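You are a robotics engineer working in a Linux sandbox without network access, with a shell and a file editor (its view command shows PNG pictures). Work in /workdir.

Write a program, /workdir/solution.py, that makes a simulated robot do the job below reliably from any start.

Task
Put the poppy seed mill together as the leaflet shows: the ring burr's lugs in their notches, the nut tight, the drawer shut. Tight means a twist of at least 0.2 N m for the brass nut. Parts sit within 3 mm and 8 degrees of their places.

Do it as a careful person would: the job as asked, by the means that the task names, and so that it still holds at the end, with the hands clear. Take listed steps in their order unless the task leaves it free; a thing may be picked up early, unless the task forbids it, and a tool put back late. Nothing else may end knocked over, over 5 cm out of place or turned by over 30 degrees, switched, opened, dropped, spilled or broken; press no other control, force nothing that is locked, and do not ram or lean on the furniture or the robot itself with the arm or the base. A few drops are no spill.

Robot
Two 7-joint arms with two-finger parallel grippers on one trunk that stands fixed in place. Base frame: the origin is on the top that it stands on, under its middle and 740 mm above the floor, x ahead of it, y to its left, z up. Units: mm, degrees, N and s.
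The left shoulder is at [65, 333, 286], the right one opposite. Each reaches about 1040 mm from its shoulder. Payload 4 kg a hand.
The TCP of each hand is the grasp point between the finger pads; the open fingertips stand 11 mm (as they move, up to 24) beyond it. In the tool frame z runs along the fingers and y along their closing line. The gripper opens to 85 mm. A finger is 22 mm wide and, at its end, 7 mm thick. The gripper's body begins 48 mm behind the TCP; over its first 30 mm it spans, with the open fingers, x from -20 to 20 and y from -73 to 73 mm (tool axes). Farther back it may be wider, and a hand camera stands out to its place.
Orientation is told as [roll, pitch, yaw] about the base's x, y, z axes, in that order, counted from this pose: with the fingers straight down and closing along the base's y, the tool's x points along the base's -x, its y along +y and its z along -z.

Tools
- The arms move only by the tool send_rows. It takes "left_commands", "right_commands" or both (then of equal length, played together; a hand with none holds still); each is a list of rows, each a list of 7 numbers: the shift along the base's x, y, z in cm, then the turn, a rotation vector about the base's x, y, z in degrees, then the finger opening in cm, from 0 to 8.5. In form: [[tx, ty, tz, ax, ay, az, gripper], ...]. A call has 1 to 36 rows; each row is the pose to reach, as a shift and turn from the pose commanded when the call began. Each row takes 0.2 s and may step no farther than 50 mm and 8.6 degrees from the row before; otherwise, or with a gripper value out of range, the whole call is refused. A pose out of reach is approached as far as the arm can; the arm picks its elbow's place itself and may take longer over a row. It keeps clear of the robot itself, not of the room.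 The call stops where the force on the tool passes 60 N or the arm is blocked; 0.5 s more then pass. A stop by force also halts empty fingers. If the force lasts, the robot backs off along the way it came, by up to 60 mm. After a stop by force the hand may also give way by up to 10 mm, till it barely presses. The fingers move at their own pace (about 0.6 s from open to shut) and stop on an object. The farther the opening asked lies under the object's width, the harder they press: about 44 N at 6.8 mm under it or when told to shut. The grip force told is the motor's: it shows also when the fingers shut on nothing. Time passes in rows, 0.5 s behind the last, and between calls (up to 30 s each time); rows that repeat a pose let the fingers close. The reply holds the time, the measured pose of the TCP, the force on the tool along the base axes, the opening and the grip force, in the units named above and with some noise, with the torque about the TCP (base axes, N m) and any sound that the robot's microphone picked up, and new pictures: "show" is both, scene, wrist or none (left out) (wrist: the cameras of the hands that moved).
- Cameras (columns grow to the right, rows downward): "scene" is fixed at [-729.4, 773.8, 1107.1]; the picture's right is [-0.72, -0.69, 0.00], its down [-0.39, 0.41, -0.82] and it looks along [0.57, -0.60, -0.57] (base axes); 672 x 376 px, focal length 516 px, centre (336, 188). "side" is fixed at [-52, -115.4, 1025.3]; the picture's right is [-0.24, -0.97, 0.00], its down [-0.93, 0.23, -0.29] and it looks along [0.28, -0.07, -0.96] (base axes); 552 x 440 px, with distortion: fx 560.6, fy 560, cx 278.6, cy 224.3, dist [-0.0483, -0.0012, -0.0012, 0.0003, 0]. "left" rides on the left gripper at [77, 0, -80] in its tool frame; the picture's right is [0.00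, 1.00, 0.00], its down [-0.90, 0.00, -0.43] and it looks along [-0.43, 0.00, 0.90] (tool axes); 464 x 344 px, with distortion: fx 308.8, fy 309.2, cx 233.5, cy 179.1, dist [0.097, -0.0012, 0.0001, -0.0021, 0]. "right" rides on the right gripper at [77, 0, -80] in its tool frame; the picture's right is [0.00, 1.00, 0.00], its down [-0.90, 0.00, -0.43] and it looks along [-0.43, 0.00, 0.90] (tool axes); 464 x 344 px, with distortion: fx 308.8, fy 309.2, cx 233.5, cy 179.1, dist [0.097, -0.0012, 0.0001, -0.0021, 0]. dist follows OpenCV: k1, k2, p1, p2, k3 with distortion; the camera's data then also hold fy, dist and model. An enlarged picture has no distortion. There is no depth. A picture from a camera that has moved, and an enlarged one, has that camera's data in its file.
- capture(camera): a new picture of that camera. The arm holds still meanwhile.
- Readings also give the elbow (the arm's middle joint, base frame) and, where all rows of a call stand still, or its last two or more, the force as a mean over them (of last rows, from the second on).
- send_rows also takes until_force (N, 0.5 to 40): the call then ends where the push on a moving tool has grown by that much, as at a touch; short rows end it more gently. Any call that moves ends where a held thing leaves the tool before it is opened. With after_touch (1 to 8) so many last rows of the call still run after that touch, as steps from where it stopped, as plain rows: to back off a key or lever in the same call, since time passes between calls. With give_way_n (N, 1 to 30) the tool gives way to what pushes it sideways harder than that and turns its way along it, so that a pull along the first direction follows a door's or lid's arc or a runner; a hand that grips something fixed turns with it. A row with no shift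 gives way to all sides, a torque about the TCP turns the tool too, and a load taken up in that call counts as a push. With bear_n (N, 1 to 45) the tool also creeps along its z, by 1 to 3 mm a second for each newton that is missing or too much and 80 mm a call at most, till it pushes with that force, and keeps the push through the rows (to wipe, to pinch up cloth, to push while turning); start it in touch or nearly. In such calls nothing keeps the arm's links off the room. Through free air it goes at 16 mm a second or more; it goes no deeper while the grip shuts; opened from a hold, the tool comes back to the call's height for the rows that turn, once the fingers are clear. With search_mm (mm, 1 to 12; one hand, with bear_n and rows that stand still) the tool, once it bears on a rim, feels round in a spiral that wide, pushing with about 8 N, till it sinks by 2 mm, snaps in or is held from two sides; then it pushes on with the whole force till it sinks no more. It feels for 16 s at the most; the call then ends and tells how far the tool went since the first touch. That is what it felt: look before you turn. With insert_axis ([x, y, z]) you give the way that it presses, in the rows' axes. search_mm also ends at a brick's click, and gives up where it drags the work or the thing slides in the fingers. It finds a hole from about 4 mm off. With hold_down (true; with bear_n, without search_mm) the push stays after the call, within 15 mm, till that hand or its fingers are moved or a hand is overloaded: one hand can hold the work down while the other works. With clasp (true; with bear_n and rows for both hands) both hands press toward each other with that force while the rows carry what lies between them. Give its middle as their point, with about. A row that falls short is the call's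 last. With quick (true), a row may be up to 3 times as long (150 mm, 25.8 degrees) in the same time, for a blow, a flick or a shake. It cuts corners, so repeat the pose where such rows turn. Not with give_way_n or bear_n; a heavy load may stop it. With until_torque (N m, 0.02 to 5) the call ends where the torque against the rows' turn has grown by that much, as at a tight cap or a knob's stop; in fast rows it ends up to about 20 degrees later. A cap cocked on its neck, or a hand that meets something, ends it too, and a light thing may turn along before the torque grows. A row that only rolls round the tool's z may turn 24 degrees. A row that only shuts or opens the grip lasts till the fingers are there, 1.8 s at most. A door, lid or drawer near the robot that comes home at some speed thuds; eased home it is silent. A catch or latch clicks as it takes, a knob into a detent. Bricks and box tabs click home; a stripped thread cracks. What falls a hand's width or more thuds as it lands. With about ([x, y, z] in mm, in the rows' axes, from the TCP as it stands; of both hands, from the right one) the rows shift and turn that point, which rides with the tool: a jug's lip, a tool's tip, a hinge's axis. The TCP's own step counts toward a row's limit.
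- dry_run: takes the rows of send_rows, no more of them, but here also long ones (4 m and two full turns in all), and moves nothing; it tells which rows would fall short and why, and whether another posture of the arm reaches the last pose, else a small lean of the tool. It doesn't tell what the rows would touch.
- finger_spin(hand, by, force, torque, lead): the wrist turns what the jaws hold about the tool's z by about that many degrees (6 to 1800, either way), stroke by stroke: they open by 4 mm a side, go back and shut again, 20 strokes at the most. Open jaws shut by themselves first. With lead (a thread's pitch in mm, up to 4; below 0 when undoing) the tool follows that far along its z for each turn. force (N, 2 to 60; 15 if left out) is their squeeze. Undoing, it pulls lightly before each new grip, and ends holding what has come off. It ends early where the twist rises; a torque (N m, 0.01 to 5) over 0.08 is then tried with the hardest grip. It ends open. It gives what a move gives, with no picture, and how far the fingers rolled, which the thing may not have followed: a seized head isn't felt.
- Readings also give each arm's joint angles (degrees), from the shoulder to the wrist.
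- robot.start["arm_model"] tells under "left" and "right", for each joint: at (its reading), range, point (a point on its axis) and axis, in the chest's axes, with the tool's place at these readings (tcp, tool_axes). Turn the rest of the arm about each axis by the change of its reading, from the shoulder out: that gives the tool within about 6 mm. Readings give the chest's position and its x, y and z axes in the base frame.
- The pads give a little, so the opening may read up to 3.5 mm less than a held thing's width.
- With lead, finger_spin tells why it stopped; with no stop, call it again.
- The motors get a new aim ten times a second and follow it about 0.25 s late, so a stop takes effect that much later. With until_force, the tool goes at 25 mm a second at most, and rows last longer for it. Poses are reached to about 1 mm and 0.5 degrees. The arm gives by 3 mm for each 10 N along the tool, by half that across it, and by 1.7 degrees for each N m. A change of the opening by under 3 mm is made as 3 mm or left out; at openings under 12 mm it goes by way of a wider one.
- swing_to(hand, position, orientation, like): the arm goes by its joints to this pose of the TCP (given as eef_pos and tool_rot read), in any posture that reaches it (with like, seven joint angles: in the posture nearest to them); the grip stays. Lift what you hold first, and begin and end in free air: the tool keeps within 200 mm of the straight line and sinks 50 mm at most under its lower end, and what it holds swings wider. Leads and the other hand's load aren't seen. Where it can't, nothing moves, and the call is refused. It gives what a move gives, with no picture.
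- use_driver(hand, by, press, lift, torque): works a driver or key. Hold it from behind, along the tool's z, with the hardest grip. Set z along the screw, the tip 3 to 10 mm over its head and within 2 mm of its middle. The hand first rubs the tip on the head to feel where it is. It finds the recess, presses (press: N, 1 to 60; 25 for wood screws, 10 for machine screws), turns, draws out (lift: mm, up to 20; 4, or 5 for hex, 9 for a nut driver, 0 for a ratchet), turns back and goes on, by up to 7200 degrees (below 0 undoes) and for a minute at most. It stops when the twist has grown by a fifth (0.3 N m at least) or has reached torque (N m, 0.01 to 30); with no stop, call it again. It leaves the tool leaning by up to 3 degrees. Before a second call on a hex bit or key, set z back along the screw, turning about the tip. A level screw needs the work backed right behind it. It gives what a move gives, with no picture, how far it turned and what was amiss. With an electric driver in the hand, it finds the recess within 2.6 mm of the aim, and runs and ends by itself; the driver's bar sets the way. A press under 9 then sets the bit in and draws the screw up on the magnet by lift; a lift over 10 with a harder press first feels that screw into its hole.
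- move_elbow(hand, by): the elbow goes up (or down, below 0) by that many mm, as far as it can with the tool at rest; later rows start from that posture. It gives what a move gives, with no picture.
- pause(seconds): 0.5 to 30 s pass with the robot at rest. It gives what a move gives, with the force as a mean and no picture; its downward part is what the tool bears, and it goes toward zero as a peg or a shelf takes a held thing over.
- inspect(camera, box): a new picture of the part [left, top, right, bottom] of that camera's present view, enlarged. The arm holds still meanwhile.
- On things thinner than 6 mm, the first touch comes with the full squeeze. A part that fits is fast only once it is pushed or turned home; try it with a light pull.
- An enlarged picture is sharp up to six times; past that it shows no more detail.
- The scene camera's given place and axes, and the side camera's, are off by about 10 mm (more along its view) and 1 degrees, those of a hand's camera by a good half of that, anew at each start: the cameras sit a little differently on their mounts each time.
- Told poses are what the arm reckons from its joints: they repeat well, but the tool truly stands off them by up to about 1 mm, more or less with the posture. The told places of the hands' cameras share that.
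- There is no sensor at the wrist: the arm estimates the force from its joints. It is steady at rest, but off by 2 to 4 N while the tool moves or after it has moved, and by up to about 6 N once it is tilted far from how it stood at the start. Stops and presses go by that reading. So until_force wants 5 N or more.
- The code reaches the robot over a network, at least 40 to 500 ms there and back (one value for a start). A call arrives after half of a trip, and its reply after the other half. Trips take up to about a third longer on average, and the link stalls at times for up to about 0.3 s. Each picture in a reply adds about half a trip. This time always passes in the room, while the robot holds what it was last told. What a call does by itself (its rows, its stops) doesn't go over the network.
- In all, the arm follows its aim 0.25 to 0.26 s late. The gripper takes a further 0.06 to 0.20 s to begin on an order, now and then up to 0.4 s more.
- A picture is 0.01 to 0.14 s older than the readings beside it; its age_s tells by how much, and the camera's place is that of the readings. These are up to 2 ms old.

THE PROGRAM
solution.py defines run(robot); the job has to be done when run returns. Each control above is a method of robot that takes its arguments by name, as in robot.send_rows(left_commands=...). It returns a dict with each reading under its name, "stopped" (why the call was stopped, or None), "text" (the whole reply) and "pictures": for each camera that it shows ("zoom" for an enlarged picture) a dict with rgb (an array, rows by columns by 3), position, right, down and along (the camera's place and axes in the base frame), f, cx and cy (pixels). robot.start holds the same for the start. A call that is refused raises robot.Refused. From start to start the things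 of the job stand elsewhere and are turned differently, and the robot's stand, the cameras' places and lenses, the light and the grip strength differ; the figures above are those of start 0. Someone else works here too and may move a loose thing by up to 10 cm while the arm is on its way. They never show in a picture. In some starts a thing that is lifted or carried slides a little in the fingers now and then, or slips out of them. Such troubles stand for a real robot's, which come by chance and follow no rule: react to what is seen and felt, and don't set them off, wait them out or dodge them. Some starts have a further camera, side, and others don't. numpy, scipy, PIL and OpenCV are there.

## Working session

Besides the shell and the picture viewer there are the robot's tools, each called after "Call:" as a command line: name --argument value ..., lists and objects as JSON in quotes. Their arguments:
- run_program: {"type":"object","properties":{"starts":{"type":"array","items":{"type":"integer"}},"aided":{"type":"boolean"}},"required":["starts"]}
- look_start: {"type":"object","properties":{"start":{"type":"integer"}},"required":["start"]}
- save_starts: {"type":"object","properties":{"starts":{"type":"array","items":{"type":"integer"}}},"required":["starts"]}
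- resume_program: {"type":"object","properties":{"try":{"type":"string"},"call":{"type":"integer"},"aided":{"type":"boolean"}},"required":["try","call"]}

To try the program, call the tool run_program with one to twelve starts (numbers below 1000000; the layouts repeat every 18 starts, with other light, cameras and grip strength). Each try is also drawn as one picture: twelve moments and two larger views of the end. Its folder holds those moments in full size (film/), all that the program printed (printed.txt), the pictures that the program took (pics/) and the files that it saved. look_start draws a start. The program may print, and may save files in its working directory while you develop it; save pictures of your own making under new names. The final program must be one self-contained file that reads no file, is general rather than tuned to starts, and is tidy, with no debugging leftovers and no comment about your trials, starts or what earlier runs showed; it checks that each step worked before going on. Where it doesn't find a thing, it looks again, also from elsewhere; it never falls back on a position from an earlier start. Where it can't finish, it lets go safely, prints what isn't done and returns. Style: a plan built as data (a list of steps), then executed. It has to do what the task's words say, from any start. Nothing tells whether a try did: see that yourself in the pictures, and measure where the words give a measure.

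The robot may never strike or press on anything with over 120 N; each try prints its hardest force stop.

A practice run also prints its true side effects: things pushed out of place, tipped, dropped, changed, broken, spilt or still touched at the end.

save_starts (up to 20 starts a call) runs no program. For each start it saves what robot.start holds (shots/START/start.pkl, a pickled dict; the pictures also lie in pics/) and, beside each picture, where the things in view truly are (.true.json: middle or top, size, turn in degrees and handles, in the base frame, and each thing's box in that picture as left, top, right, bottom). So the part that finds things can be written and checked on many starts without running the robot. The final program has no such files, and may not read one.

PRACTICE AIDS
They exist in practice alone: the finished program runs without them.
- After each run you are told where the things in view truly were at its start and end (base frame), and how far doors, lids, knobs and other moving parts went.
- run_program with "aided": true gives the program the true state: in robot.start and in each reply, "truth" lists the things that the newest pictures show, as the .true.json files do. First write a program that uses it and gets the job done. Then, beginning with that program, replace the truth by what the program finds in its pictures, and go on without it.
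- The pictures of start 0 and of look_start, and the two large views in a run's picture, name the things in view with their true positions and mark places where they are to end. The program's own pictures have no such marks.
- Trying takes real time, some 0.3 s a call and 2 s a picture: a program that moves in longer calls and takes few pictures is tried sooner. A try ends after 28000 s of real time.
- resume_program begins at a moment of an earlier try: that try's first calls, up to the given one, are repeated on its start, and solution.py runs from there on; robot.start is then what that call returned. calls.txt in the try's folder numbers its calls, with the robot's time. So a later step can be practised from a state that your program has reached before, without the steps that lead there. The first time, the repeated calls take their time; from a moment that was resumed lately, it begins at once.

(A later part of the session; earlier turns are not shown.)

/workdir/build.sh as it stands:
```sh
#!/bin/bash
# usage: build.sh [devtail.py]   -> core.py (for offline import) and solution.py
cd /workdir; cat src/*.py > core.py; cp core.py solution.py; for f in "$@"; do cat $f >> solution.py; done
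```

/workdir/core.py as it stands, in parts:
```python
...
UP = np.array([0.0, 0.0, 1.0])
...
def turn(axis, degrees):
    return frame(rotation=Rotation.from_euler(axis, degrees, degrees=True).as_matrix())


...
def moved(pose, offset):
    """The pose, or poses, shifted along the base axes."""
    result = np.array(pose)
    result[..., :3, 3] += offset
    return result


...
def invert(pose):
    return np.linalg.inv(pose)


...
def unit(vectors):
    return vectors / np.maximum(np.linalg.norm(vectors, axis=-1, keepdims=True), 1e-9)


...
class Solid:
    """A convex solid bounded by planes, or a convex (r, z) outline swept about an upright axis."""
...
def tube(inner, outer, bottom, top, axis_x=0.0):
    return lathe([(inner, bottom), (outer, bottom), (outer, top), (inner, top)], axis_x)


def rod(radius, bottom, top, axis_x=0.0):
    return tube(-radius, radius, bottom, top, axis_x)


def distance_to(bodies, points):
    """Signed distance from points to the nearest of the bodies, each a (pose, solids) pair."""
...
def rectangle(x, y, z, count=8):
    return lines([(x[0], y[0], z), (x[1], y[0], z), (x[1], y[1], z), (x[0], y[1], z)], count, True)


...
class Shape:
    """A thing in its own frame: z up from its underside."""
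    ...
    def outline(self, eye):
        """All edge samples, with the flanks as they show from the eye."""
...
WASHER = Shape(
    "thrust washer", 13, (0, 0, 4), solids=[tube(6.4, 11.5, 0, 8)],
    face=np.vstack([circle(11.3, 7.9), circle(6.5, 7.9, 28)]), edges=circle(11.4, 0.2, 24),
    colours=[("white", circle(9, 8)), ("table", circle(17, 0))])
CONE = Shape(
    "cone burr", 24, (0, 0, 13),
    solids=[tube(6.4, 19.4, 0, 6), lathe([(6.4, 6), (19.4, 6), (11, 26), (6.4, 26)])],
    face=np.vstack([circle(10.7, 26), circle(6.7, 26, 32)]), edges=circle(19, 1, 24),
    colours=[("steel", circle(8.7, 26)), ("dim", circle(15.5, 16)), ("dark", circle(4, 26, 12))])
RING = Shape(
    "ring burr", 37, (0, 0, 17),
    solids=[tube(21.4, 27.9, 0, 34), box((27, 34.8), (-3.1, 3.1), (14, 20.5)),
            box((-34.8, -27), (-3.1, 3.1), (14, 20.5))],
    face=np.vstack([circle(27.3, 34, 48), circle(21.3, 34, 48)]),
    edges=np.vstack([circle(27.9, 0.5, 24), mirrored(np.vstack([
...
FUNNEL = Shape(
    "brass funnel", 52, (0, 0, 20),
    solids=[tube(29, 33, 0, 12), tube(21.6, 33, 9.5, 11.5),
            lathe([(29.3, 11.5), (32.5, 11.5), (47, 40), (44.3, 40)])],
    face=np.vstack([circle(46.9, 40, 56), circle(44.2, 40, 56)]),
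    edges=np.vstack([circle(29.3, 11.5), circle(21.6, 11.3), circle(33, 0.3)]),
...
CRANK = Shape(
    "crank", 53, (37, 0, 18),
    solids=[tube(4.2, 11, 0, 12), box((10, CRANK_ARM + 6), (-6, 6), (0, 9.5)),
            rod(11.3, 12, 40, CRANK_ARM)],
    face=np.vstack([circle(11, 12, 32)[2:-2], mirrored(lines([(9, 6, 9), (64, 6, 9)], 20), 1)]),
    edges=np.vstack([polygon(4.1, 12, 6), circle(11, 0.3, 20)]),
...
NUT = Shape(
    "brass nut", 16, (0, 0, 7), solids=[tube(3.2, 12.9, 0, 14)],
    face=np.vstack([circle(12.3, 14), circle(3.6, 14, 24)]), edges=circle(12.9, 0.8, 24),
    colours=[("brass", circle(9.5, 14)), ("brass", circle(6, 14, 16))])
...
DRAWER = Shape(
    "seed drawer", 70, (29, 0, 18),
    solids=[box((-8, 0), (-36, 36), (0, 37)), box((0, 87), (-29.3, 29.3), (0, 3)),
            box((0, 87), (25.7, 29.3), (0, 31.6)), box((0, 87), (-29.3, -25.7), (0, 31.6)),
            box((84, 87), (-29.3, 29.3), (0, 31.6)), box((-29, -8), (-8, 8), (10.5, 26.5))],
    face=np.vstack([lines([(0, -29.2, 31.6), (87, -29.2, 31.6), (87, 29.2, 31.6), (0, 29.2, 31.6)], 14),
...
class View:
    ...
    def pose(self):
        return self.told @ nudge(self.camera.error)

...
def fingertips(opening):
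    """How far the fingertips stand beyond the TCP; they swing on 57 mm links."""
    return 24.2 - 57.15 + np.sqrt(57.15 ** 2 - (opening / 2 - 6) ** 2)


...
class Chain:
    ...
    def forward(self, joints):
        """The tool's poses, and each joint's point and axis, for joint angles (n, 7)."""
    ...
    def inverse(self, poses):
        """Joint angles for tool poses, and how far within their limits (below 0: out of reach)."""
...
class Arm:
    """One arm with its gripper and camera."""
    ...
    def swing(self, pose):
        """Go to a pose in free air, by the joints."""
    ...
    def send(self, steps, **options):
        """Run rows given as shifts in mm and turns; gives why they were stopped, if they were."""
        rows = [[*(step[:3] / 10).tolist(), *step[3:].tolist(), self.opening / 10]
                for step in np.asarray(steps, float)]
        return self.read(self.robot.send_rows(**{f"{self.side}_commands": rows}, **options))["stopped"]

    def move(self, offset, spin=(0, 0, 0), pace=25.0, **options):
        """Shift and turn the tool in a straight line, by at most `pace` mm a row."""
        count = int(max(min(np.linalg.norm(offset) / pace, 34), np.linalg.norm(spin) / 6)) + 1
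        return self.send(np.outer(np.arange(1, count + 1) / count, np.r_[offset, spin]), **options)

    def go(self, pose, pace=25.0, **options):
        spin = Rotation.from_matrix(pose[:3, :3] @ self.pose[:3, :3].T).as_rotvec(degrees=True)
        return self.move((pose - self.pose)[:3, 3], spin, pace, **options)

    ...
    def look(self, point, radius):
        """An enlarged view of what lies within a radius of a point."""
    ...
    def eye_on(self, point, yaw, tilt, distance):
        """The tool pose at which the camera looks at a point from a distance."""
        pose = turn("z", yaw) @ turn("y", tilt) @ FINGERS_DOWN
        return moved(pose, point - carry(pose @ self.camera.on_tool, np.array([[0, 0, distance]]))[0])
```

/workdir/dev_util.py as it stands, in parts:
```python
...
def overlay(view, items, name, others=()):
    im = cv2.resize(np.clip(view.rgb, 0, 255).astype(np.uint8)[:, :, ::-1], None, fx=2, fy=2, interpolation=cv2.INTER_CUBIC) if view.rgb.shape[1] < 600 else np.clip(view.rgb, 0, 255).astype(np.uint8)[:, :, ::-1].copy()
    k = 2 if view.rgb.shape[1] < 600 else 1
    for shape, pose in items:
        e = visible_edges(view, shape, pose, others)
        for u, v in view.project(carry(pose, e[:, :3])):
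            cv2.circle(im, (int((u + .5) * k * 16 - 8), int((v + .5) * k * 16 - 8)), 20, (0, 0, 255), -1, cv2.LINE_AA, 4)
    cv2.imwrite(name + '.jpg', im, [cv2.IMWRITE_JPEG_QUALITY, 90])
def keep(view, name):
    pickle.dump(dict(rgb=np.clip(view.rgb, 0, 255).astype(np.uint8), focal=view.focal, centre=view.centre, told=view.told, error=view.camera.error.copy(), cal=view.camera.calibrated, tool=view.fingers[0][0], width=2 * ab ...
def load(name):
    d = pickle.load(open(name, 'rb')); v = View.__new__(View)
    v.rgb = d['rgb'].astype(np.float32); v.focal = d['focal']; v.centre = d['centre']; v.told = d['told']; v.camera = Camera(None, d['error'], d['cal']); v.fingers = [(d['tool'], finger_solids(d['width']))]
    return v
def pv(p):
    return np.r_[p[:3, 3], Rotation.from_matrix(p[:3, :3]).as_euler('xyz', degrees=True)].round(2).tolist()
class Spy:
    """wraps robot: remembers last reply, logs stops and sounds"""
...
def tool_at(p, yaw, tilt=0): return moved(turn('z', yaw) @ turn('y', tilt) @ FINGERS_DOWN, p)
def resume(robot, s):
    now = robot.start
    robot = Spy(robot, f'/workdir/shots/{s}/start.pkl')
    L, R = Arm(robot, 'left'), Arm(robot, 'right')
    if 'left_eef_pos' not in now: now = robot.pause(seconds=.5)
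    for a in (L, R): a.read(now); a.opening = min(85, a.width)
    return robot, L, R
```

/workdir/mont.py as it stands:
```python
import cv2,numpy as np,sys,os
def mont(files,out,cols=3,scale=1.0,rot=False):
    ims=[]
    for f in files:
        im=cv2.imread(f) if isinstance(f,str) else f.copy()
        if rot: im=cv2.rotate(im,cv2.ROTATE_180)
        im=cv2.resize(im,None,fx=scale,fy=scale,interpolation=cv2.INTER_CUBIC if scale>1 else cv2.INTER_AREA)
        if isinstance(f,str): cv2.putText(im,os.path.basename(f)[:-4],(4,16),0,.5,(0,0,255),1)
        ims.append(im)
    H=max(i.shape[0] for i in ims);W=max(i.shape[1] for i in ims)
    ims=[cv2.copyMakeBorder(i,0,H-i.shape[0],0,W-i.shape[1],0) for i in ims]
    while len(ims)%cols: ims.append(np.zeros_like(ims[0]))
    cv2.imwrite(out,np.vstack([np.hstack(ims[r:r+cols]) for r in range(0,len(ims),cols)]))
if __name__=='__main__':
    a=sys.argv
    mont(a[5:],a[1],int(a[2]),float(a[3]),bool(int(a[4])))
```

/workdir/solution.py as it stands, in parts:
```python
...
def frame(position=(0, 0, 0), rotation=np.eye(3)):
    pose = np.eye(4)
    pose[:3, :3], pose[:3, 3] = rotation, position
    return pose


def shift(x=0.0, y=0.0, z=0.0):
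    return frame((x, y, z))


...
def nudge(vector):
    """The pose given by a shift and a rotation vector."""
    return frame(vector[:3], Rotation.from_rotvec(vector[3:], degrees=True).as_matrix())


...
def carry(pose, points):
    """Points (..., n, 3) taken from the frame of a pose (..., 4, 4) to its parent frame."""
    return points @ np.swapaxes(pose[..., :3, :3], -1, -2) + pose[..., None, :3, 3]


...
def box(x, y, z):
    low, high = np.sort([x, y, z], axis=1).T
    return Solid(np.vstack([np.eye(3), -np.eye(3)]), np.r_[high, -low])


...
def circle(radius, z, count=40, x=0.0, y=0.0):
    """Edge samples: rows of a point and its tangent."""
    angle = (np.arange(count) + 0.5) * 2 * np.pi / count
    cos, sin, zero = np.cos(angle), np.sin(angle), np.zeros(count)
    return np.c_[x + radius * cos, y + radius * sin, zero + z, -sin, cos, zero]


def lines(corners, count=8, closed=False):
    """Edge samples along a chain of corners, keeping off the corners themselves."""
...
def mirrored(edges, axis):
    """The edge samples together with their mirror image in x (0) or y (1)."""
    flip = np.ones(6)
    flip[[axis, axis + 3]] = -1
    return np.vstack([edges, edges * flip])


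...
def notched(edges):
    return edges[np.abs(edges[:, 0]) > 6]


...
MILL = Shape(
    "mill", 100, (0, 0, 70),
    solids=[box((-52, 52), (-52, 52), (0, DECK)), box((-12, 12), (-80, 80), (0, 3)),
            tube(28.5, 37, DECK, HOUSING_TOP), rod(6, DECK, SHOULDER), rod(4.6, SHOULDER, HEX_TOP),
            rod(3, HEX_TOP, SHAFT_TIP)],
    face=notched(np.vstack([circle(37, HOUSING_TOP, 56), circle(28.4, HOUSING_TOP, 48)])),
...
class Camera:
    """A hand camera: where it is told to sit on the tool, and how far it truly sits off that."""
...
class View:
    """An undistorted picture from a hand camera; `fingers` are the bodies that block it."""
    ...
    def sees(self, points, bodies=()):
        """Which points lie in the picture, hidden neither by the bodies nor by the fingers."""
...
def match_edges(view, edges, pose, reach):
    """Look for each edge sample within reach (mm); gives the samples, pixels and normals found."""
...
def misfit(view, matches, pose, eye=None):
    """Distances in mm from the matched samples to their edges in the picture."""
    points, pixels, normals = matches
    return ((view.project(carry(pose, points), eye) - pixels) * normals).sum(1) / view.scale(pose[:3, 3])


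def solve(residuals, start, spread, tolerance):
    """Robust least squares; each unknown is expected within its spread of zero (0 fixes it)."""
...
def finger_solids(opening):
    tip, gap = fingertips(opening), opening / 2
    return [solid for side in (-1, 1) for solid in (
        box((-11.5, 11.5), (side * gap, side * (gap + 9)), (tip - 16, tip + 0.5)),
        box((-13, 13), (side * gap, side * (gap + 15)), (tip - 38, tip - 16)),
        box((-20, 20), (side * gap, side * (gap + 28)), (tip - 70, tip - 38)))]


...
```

View /workdir/v/a.png

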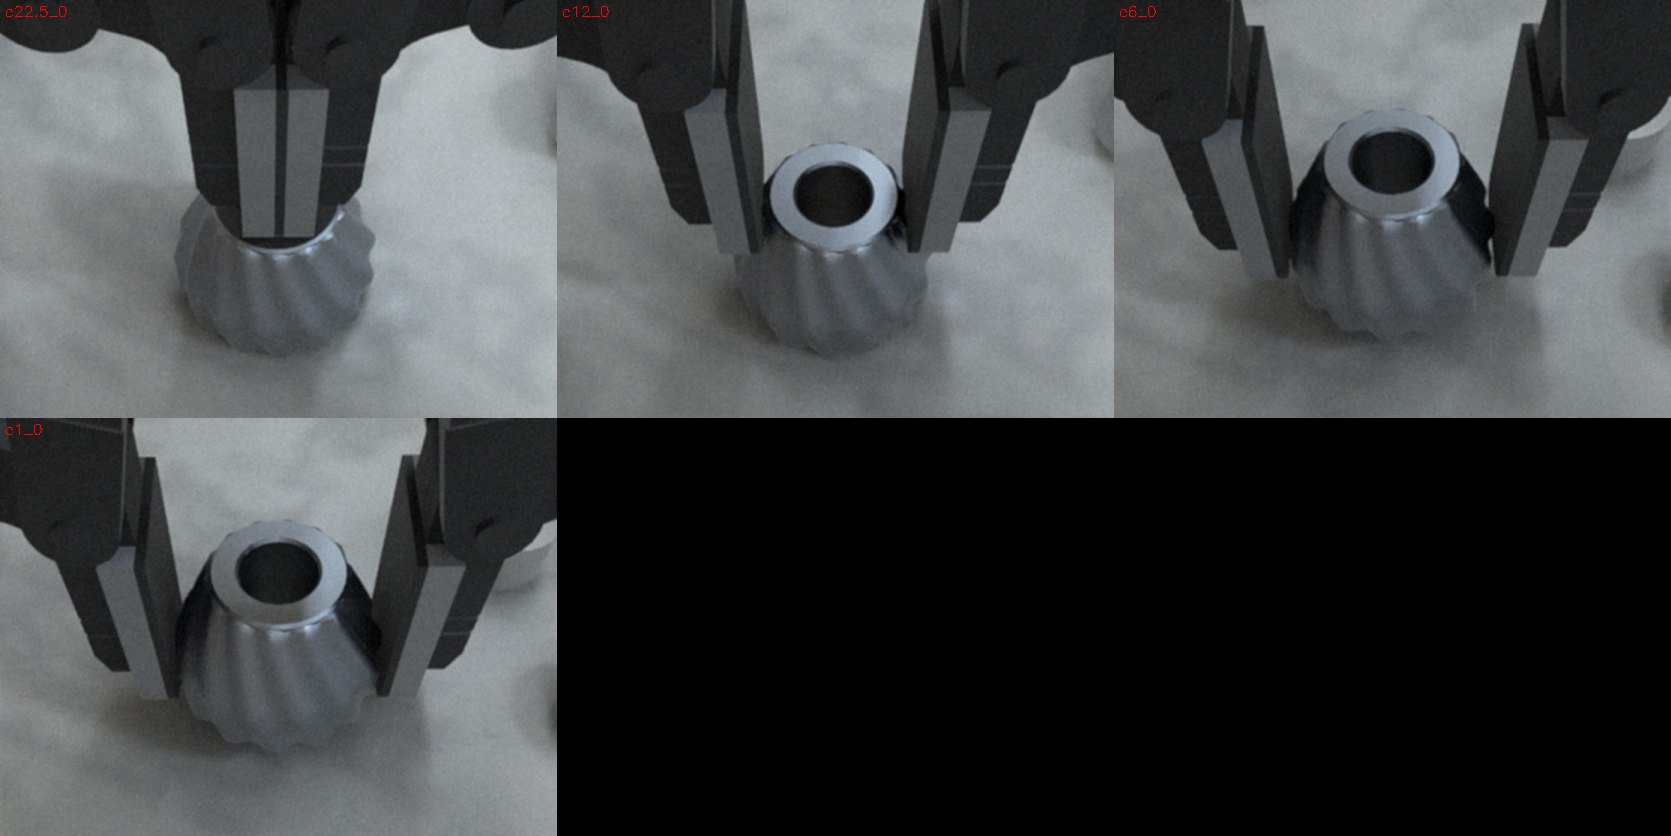

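```bash
cd /workdir && ./build.sh dev_util.py && cp solution.py dev.py && cat > /tmp/t2.py <<'EOF'
import sys,glob; sys.path.insert(0,'/workdir')
from dev import *
import dev
cam=Camera(None,np.array([1.87,4.51,6.32,-.37,.13,.38]),True)
V=[]
for f in sorted(glob.glob('runs/005_start7/m?.pkl')):
    d=pickle.load(open(f,'rb')); v=View(d,cam,[(frame(d['p'],d['R']),finger_solids(85))]); V.append(v)
for k in range(4):
    v=load(f'runs/008_start7/cal{k}.pkl'); v.camera=cam; V.append(v)
for n in('thr2','con2'):
    v=load(f'runs/008_start7/{n}.pkl'); v.camera=cam; V.append(v)
mill=shift(419.05,-145.26)
# groups: name -> function(param)->edges
P=dict(ro=37,ri=28.4,top=79.5,front=-47.5,back=51.7,side=51.7,deck=57.7,sh=125.7,shr=5.9,tip=151.3,tipr=2,rb=37,px=11.8,py=79.8,pz=3,nw=4.25,hr=3.5,hz=58.3,hR=16)
def groups(p):
    return dict(ro=notched(circle(p['ro'],p['top'],56)),ri=notched(circle(p['ri'],p['top'],48)),
     front=lines([(p['front'],-52,p['deck']),(p['front'],52,p['deck'])],10),back=lines([(p['back'],-52,p['deck']),(p['back'],52,p['deck'])],10),
     side=mirrored(lines([(-47,p['side'],p['deck']),(52,p['side'],p['deck'])],10),1),sh=circle(p['shr'],p['sh'],16),tip=circle(p['tipr'],p['tip'],8),rb=circle(p['rb'],58),
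     pl=mirrored(lines([(-p['px'],54,p['pz']),(-p['px'],p['py'],p['pz']),(p['px'],p['py'],p['pz']),(p['px'],54,p['pz'])],6),1),
     nw=mirrored(mirrored(lines([(p['nw'],29,p['top']),(p['nw'],37,p['top'])],3),0),1),
     hol=np.vstack([circle(p['hr'],p['hz'],10,p['hR']*np.cos(a),p['hR']*np.sin(a)) for a in np.radians(np.arange(0,360,60))]))
sol=[box((-47.5,52),(-52,52),(0,58))]+MILL.solids[1:]
names=list(P); x=np.r_[cam.error,np.zeros(6),np.zeros(len(P))]
def par(x): return {k:P[k]+d for k,d in zip(names,x[12:])}
spread=np.r_[6,6,6,.7,.7,.7,10,10,3,0,0,5,np.ones(len(P))*2]; spread[12+names.index('top')]=0
for it,reach in enumerate((1.5,1,.8,.6,.5,.5)):
    cam.error=x[:6].copy(); M=mill@nudge(x[6:12]); G=groups(par(x)); E=np.vstack(list(G.values())); lab=np.concatenate([[k]*len(g) for k,g in G.items()]); ms=[]
    for v in V:
        vis=np.flatnonzero(v.sees(carry(M,E[:,:3]),[(M,sol)])); e=np.c_[E[vis]]
        pts,pix,nor=match_edges(v,e,M,reach); idx=np.array([vis[np.flatnonzero((e[:,:3]==q).all(1))[0]] for q in pts]); ms.append((idx,pix,nor))
    def res(x):
        E=np.vstack(list(groups(par(x)).values())); M=mill@nudge(x[6:12])
        return np.concatenate([misfit(v,(E[i,:3],a,b),M,v.told@nudge(x[:6])) for v,(i,a,b) in zip(V,ms)])
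    x=solve(res,x,spread,reach/3)
print(x[:6],pv(mill@nudge(x[6:12]))); print({k:round(float(v),2) for k,v in par(x).items()})
r=res(x); L=np.concatenate([lab[i] for i,_,_ in ms]); print({k:(int((L==k).sum()),round(float(np.median(np.abs(r[L==k]))),2)) for k in G})
cam.error=x[:6]; M=mill@nudge(x[6:12]); E=np.vstack(list(groups(par(x)).values()))
for v,(i,a,b) in zip(V,ms):
    d=solve(lambda w: misfit(v,(E[i,:3],a,b),M@nudge(w)),np.zeros(6),[3,3,3,0,0,1],.2); print(d,v.told[:3,3]-M[:3,3])
EOF
python3 /tmp/t2.py
```

```text
[ 1.88  4.88 -1.36 -0.35  0.14  0.41] [419.11, -144.39, 0.41, 0.0, 0.0, -0.01]
{'ro': 37.89, 'ri': 29.01, 'top': 79.5, 'front': -49.99, 'back': 53.56, 'side': 53.72, 'deck': 56.21, 'sh': 126.94, 'shr': 6.1, 'tip': 153.19, 'tipr': 1.95, 'rb': 37.7, 'px': 11.99, 'py': 81.76, 'pz': 1.45, 'nw': 4.32, 'hr': 3.58, 'hz': 58.22, 'hR': 16.48}
{'ro': (746, 0.16), 'ri': (574, 0.16), 'front': (144, 0.23), 'back': (142, 0.2), 'side': (262, 0.23), 'sh': (180, 0.23), 'tip': (79, 0.29), 'rb': (258, 0.26), 'pl': (268, 0.15), 'nw': (170, 0.19), 'hol': (700, 0.13)}
[ 0.02  0.61 -0.62  0.    0.   -0.18] [-107.61 -218.61  279.69]
[ 0.19 -0.02 -0.33  0.    0.    0.02] [ -41.01 -102.51  357.49]
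[-0.17  0.34 -0.24  0.    0.   -0.04] [  85.59 -183.71  313.29]
[ 0.19  0.04  0.11  0.    0.   -0.05] [151.09 -33.21 327.69]
[-0.26 -0.31 -0.07  0.    0.    0.04] [ 27.49 -33.01 367.79]
[0.18 0.26 0.3  0.   0.   0.08] [ 85.99 117.49 313.39]
[ 0.35 -0.25 -0.12  0.    0.    0.01] [-107.71  152.19  279.09]
[ 0.36 -0.21 -0.32  0.    0.   -0.08] [-202.21   40.49  279.89]
[-0.11 -0.04 -0.14  0.    0.    0.05] [-99.91   2.69 349.99]
[-0.06  0.06  0.16  0.    0.    0.05] [  0.59  46.99 335.39]
[-0.   -0.08 -0.06  0.    0.   -0.01] [ 59.29  10.39 404.09]
[-0.    0.03 -0.    0.    0.   -0.04] [ 90.19 -52.11 296.49]
[0.01 0.03 0.11 0.   0.   0.04] [-11.41 -66.41 320.39]
[0.01 0.09 0.15 0.   0.   0.04] [ -0.01  77.39 263.19]
[ 0.02  0.04  0.15  0.    0.   -0.  ] [ -1.01  77.69 262.49]
```

```bash
cd /workdir
cat > src/e_world.py <<'EOF'


# ------------------------------------------------------------------------------- obstacles

def hand_spheres(opening):
    """The hand as spheres (x, y, z, radius) in the tool frame; the first PAD_SPHERES are its pads."""
    tip, gap = fingertips(opening), opening / 2
    pads = [(x, gap + 3.5, tip - 3.5, 3.5) for x in (-8.5, -3, 3, 8.5)]
    pads += [(x, gap + r, tip - back, r) for back, r in ((11, 5), (21, 6), (31, 7)) for x in (r - 12, 12 - r)]
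    links = [(x, y, z, r) for x in (-7, 7) for y, z, r in (
        (gap + 16, tip - 50, 13), (gap / 2 + 33, tip / 2 - 62, 13), (min(gap + 35, 58), -76, 15))]
    links += [(0, 24, -68, 20), (0, 24, -92, 20), (78, 12, -94, 21), (55, 28, -149, 24)]
    middle = [(0, 0, -67, 20), (0, 0, -120, 39), (0, 0, -160, 42), (0, 0, -210, 47), (0, 0, -260, 47),
              (-44, 0, -98, 21), (48, 0, -105, 16), (55, 0, -149, 24)]
    flip = [1, -1, 1, 1]
    return np.vstack([pads, np.multiply(pads, flip), links, np.multiply(links, flip), middle])


PAD_SPHERES = 20
TRUNK = [(shift(), [rod(50, 0, 45), rod(30, 0, 105), box((-110, 75), (-27, 27), (88, 105))]),
         (shift(-6, 0, 105) @ turn("y", -13), [rod(24, 0, 420)]),
         (shift(60, 330), [rod(50, 0, 340)]), (shift(60, -330), [rod(50, 0, 340)])]


def leaflet(foot):
    """The leaflet's easel in the mill's frame, if its foot were that far behind the shaft."""
    slope = unit(np.array([-0.82, 0, 0.57]))
    return [Solid([slope, UP, (-1, 0, 0), (0, 1, 0), (0, -1, 0)], [slope[0] * foot, 270, -foot, 260, 260])]


def clearance(bodies, poses, spheres):
    """The least gap between spheres that ride on each pose and the bodies."""
    return (distance_to(bodies, carry(poses, spheres[:, :3])) - spheres[:, 3]).min(-1)
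EOF
cat > m3.py <<'EOF'
def run(robot):
    robot = Spy(robot); T = robot.truth
    L, R = Arm(robot, 'left'), Arm(robot, 'right')
    R.camera.error = np.array([1.88, 4.88, -1.36, -.35, .14, .41])
    L.swing(tool_at((300, 570, 400), 180))
    mill = shift(419.1, -144.4); bodies = TRUNK + [(mill, MILL.solids + leaflet(85)), (shift(), [box((-900, 900), (-900, 900), (-50, 45))])]
    rng = np.random.default_rng(0); S = hand_spheres(85)
    jobs = [(MILL, mill[:3, 3] + 75 * UP, [(20, 175), (0, 200), (25, 200), (-20, 240), (25, 480), (10, 450), (-30, 250), (-15, 420), (20, 190), (-35, 300)])]
    for sh in (RING, CONE, CRANK, WASHER, NUT, DRAWER, FUNNEL):
        jobs.append((sh, np.array(T[sh.name]['centre']), [(15, 175), (-5, 165), (-25, 210), (-30, 230), (25, 200)]))
    for sh, c, views in jobs:
        used = []
        for k, (tilt, dist) in enumerate(views):
            yaws = np.arange(0, 360, 10); P = np.array([R.eye_on(c, y, tilt, dist) for y in yaws])
            q, m = R.chain.inverse(P); gap = clearance(bodies, P, S); ok = (m > 4) & (gap > 12)
            best = None
            for i in sorted(np.flatnonzero(ok), key=lambda i: -min([abs((yaws[i] - u + 180) % 360 - 180) for u in used] or [0])):
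                path = R.chain.forward(np.linspace(R.joints, q[i], 25))[0]
                if clearance(bodies, path, S).min() > 8: best = i; break
            if best is None:
                if not ok.any(): print(sh.name, k, 'none'); continue
                best = np.flatnonzero(ok)[0]
                if R.pose[2, 3] < 260: R.move(UP * (260 - R.pose[2, 3]))
                R.swing(moved(P[best], UP * max(0, 260 - P[best][2, 3]))); R.go(P[best])
            else: R.swing(P[best])
            used.append(yaws[best]); R.send(np.zeros((1, 6)))
            keep(R.look(c, 90 if sh is MILL else sh.size + 5), f'{sh.name.split()[-1] if sh not in (CONE, RING) else sh.name[:4]}{k}')
EOF
./build.sh dev_util.py m3.py
```

```text
(no output)
```

Call:
run_program --starts '[7]' --aided true

```text
start 7: the program ran to its end; ended at 332 s after 124 calls; force stops 0; side effects: none; picture: runs/011_start7/film.png
truly, at the start (base frame, mm): thrust washer middle [223.0, -205.0, 4.0], turned -66.0 degrees; cone burr middle [311.0, -215.0, 13.0], turned -96.0 degrees; ring burr middle [401.0, -306.0, 17.0], turned -49.0 degrees; brass funnel middle [392.0, 66.0, 20.0], turned -69.0 degrees; crank middle [227.0, -286.0, 21.0], turned -109.0 degrees; seed drawer middle [207.0, -33.0, 19.0], turned 138.0 degrees; brass nut middle [142.0, -211.0, 7.0], turned -143.0 degrees; leaflet middle [625.0, -125.0, 133.0], turned -91.0 degrees; sugar snowman middle [410.0, 175.0, 24.0], turned -90.0 degrees; gingerbread tree middle [502.0, 265.0, 50.0], turned -90.0 degrees
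truly, at the end (base frame, mm): thrust washer middle [223.0, -205.0, 4.0], turned -66.0 degrees; cone burr middle [311.0, -215.0, 13.0], turned -96.0 degrees; ring burr middle [401.0, -306.0, 17.0], turned -49.0 degrees; brass funnel middle [392.0, 66.0, 20.0], turned -69.0 degrees; crank middle [227.0, -286.0, 21.0], turned -109.0 degrees; seed drawer middle [207.0, -33.0, 19.0], turned 138.0 degrees; brass nut middle [142.0, -211.0, 7.0], turned -143.0 degrees; sugar snowman middle [410.0, 175.0, 24.0], turned -90.0 degrees; green gumdrop middle [275.0, 176.0, 9.0], turned -90.0 degrees; gingerbread man middle [418.0, 265.0, 44.0], turned -90.0 degrees; gingerbread fence middle [376.0, 265.0, 29.0], turned -90.0 degrees; gingerbread fence middle [334.0, 265.0, 29.0], turned -90.0 degrees; yellow gumdrop middle [275.0, 228.0, 9.0], turned -90.0 degrees; green gumdrop middle [225.0, 176.0, 9.0], turned -90.0 degrees; gingerbread tree middle [460.0, 265.0, 50.0], turned -90.0 degrees; biscuit rack middle [418.0, 265.0, 10.0], turned -90.0 degrees
crank 1 none
thrust washer 1 none
brass nut 0 none
brass nut 1 none
```

```bash
cd /workdir && ./build.sh dev_util.py && cp solution.py dev.py && ls runs/011_start7/*.pkl | xargs -n1 basename | tr '\n' ' ' && cat > show.py <<'EOF'
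import sys; sys.path.insert(0,'/workdir')
from dev import *
from mont import mont
def show(files,cols=4,scale=1.0,out='v/a.png'):
    fs=[]
    for f in files:
        v=load(f); n='/tmp/'+f.split('/')[-1][:-4]+'.png'; cv2.imwrite(n,v.rgb.astype(np.uint8)[::-1,::-1,::-1]); fs.append(n)
    mont(fs,out,cols,scale)
if __name__=='__main__': show(sys.argv[3:],int(sys.argv[1]),float(sys.argv[2]))
EOF
cd runs/011_start7; cd /workdir; python3 show.py 4 1 runs/011_start7/{mill3,mill6,mill9,mill0,ring2,ring3,cone2,cone3,crank2,crank3,nut2,washer2}.pkl
```

```text
cone0.pkl cone1.pkl cone2.pkl cone3.pkl cone4.pkl crank0.pkl crank2.pkl crank3.pkl crank4.pkl drawer0.pkl drawer1.pkl drawer2.pkl drawer3.pkl drawer4.pkl funnel0.pkl funnel1.pkl funnel2.pkl funnel3.pkl funnel4.pkl mill0.pkl mill1.pkl mill2.pkl mill3.pkl mill4.pkl mill5.pkl mill6.pkl mill7.pkl mill8.pkl mill9.pkl nut2.pkl nut3.pkl nut4.pkl ring0.pkl ring1.pkl ring2.pkl ring3.pkl ring4.pkl washer0.pkl washer2.pkl washer3.pkl washer4.pkl 
```

View /workdir/v/a.png

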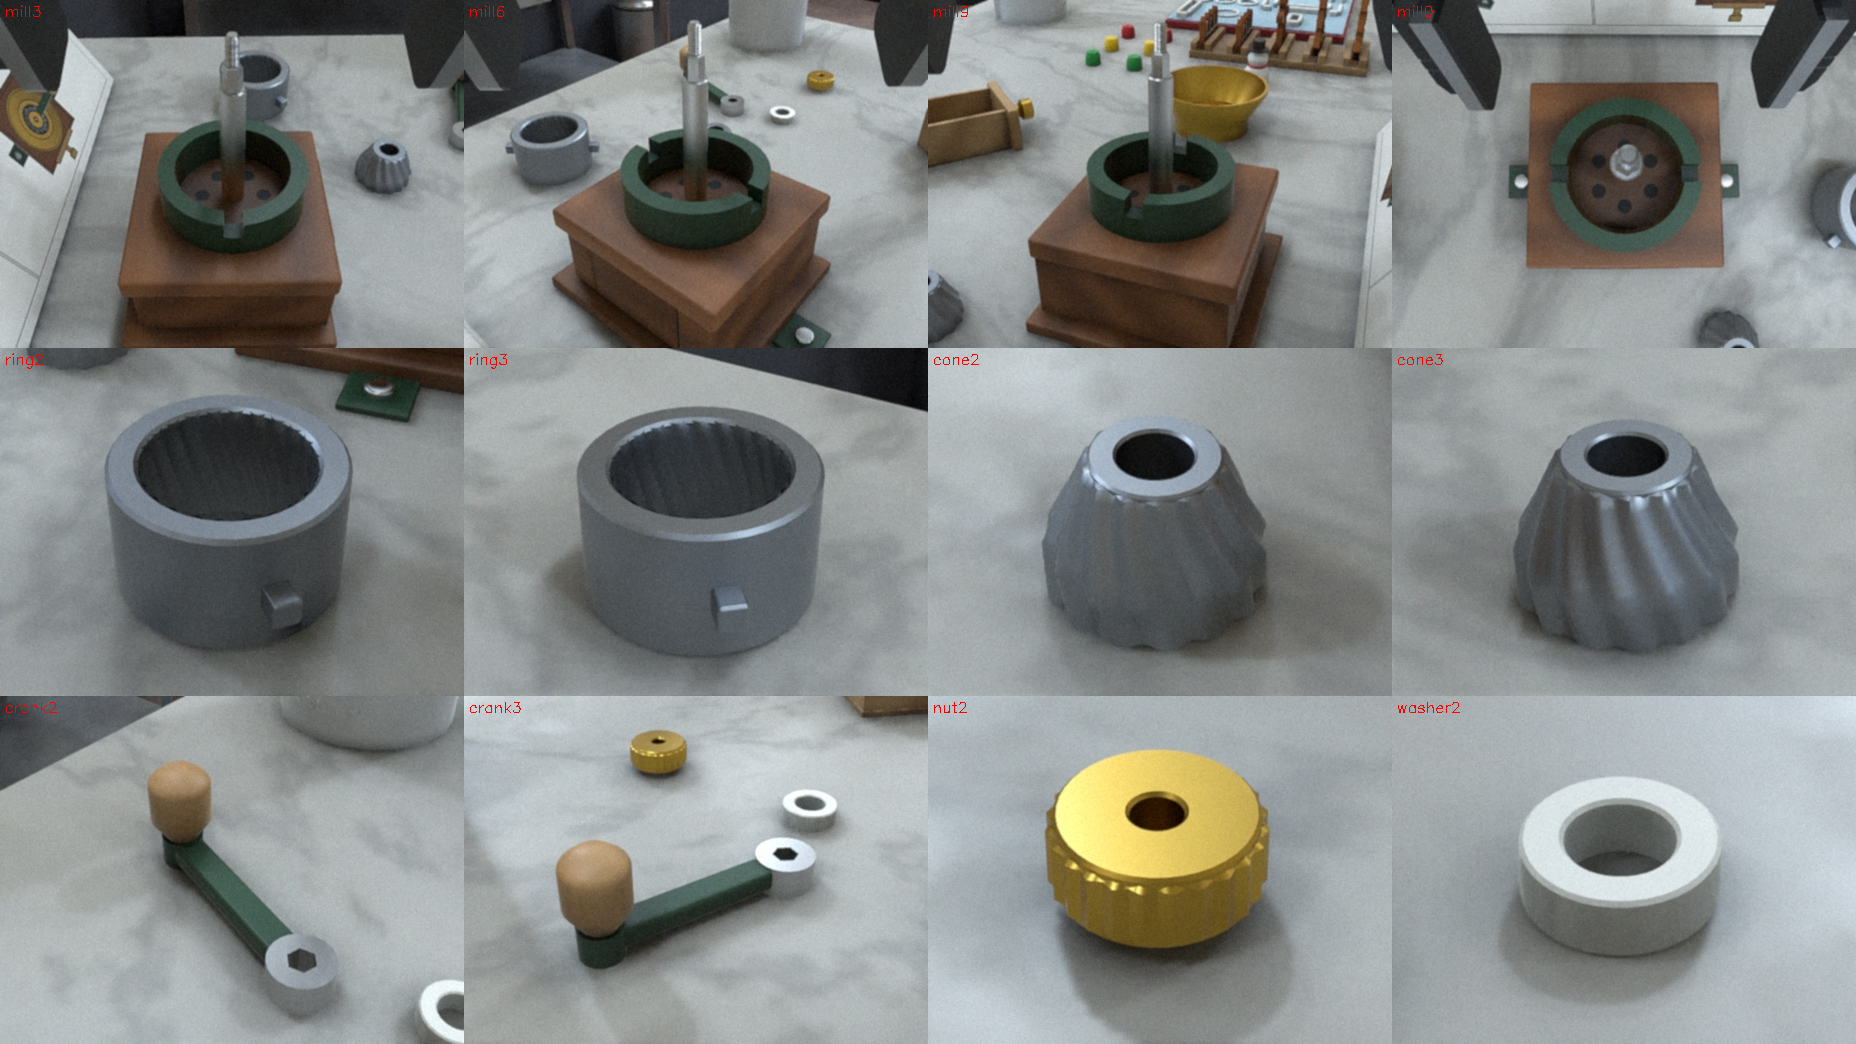

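```bash
cd /workdir && cat > fit2.py <<'EOF'
import sys,glob; sys.path.insert(0,'/workdir')
from dev import *
from mont import mont
def fit(V,cam,pose,P,groups,sol,fixed=(),camfree=False,spose=(10,10,3,0,0,5),reaches=(1.5,1,.8,.6,.5,.5),each=False,draw=None,flanks=None):
    names=list(P); x=np.r_[cam.error,np.zeros(6),np.zeros(len(P))]
    par=lambda x:{k:P[k]+d for k,d in zip(names,x[12:])}
    spread=np.r_[np.array([6,6,6,.7,.7,.7])*camfree,spose,[0 if k in fixed else 2 for k in names]]
    def edges(x,v):
        p=par(x); G=dict(groups(p)); M=pose@nudge(x[6:12])
        for k,fl in (flanks(p) if flanks else {}).items():
            sh=Shape('',0,(),[],np.zeros((0,6)),np.zeros((0,6)),[],[fl]); G[k]=sh.outline(carry(invert(pose),v.told[None,:3,3])[0])
        return np.vstack(list(G.values())),np.concatenate([[k]*len(g) for k,g in G.items()])
    for reach in reaches:
        cam.error=x[:6].copy(); M=pose@nudge(x[6:12]); ms=[]
        for v in V:
            E,lab=edges(x,v)
            vis=np.flatnonzero(v.sees(carry(M,E[:,:3]),[(M,sol)])); e=E[vis]
            pts,pix,nor=match_edges(v,e,M,reach); idx=np.array([vis[np.flatnonzero((e[:,:3]==q).all(1))[0]] for q in pts]); ms.append((idx,pix,nor,lab[idx]))
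        def res(x):
            M=pose@nudge(x[6:12]); E0=None if flanks else edges(x,V[0])[0]
            return np.concatenate([misfit(v,((edges(x,v)[0] if flanks else E0)[i,:3],a,b),M,v.told@nudge(x[:6])) for v,(i,a,b,_) in zip(V,ms)])
        x=solve(res,x,spread,reach/3)
    M=pose@nudge(x[6:12]); cam.error=x[:6].copy()
    print(x[:6],pv(M)); print({k:round(float(v),2) for k,v in par(x).items()})
    r=res(x); L=np.concatenate([m[3] for m in ms]); print({str(k):(int((L==k).sum()),round(float(np.median(np.abs(r[L==k]))),2)) for k in dict.fromkeys(L)})
    fs=[]
    for n,(v,(i,a,b,_)) in enumerate(zip(V,ms)):
        E=edges(x,v)[0]
        if each: print(solve(lambda w: misfit(v,(E[i,:3],a,b),M@nudge(w)),np.zeros(6),[3,3,3,0,0,1],.2),v.told[:3,3]-M[:3,3])
        if draw and n in draw:
            overlay(v,[(Shape('',0,(),sol,E,np.zeros((0,6)),[]),M)],f'/tmp/o{n}'); fs.append(f'/tmp/o{n}.jpg')
    if fs: mont(fs,'v/a.png',2,1)
def views(pat,cam):
    V=[load(f) for f in sorted(glob.glob(pat))]
    for v in V: v.camera=cam
    return V
EOF
cat > /tmp/t3.py <<'EOF'
import sys; sys.path.insert(0,'/workdir')
from fit2 import *
cam=Camera(None,np.array([1.88,4.88,-1.36,-.35,.14,.41]),True)
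V=views('runs/011_start7/mill?.pkl',cam)+views('runs/008_start7/cal?.pkl',cam)
P=dict(ro=37.9,ri=29,top=79.5,front=-50,back=53.6,side=53.7,deck=57,sh=127,shr=6,tip=153,tipr=2,rb=38,rbz=58,px=12,py=82,pz=2,nw=4.3,hr=3.5,hz=58,hR=16.5,pl=54,plz=7,und=46,nz=71,sr=6,tr=3)
def groups(p):
    return dict(ro=notched(circle(p['ro'],p['top'],56)),ri=notched(circle(p['ri'],p['top'],48)),
     front=lines([(p['front'],-52,p['deck']),(p['front'],52,p['deck'])],10),back=lines([(p['back'],-52,p['deck']),(p['back'],52,p['deck'])],10),
     side=mirrored(lines([(-47,p['side'],p['deck']),(52,p['side'],p['deck'])],10),1),sh=circle(p['shr'],p['sh'],16),tip=circle(p['tipr'],p['tip'],8),rb=circle(p['rb'],p['rbz']),
     pl=mirrored(lines([(-p['px'],54,p['pz']),(-p['px'],p['py'],p['pz']),(p['px'],p['py'],p['pz']),(p['px'],54,p['pz'])],6),1),
     nw=mirrored(mirrored(lines([(p['nw'],29,p['top']),(p['nw'],37,p['top'])],3),0),1),
     und=rectangle((p['front'],p['back']),(-p['side'],p['side']),p['und']),
     plinth=lines([(-50,p['pl'],p['plz']),(p['pl'],p['pl'],p['plz']),(p['pl'],-p['pl'],p['plz']),(-50,-p['pl'],p['plz'])]),
     nz=mirrored(lines([(-4,38,p['nz']),(4,38,p['nz'])],3),1),
     hol=np.vstack([circle(p['hr'],p['hz'],10,p['hR']*np.cos(a),p['hR']*np.sin(a)) for a in np.radians(np.arange(0,360,60))]))
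sol=[box((-49.5,53),(-53,53),(47,56.5)),box((-49,49),(-49,49),(0,50)),box((-49,53),(-53,53),(0,6.5)),tube(29.2,37.7,57,79),rod(6,57,126),rod(4.5,126,137),rod(3,137,152)]
fit(V,cam,shift(419.1,-144.4),P,groups,sol,camfree=True,spose=(10,10,0,0,0,5),each=True,draw=(1,3,6,9),flanks=lambda p:dict(sr=(p['sr'],90,125,0),tr=(p['tr'],140,150,0)))
EOF
python3 /tmp/t3.py
```

```text
[ 1.46  4.65 -2.43 -0.39  0.22  0.21] [419.28, -144.34, 0.0, 0.0, 0.0, 0.2]
{'ro': 38.01, 'ri': 29.09, 'top': 80.05, 'front': -50.33, 'back': 53.84, 'side': 54.1, 'deck': 56.25, 'sh': 127.83, 'shr': 6.17, 'tip': 154.03, 'tipr': 1.95, 'rb': 37.81, 'rbz': 58.65, 'px': 11.97, 'py': 81.92, 'pz': 2.31, 'nw': 4.31, 'hr': 3.57, 'hz': 58.7, 'hR': 16.52, 'pl': 54.5, 'plz': 7.3, 'und': 46.42, 'nz': 70.89, 'sr': 6.18, 'tr': 2.98}
{'ro': (713, 0.16), 'ri': (545, 0.16), 'front': (123, 0.2), 'back': (136, 0.16), 'side': (241, 0.27), 'sh': (181, 0.3), 'tip': (95, 0.28), 'pl': (287, 0.12), 'nw': (161, 0.25), 'hol': (672, 0.14), 'rb': (170, 0.28), 'und': (143, 0.38), 'plinth': (74, 0.41), 'sr': (116, 0.3), 'tr': (103, 0.44), 'nz': (34, 0.2)}
[0.26 0.08 0.3  0.   0.   0.01] [-16.48   0.54 249.9 ]
[-0.02  0.1  -0.18  0.    0.    0.03] [ 86.52   0.24 255.4 ]
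[-0.04 -0.07  0.01  0.    0.    0.  ] [ -0.08  -1.66 275.3 ]
[ 0.01  0.04 -0.06  0.    0.    0.01] [ -0.38 171.84 243.3 ]
[ 0.12  0.04  0.4   0.    0.   -0.03] [  3.02  -2.76 555.3 ]
[-0.04  0.06 -0.09  0.    0.   -0.01] [-92.78 -76.86 509.1 ]
[0.21 0.08 0.06 0.   0.   0.11] [157.92 133.54 216.4 ]
[ 0.25 -0.37 -0.28  0.    0.    0.18] [-175.98  209.94  394.  ]
[ 0.03  0.   -0.02  0.    0.   -0.03] [ -8.18 -15.76 264.3 ]
[-0.04  0.57  0.1   0.    0.    0.18] [  90.12 -245.16  223.4 ]
[-0.28  0.09  0.09  0.    0.    0.04] [  0.42  46.94 335.8 ]
[-0.15 -0.11 -0.23  0.    0.   -0.04] [ 59.12  10.34 404.5 ]
[ 0.03 -0.03  0.06  0.    0.    0.02] [ 90.02 -52.16 296.9 ]
[-0.1  -0.13  0.08  0.    0.   -0.01] [-11.58 -66.46 320.8 ]
```

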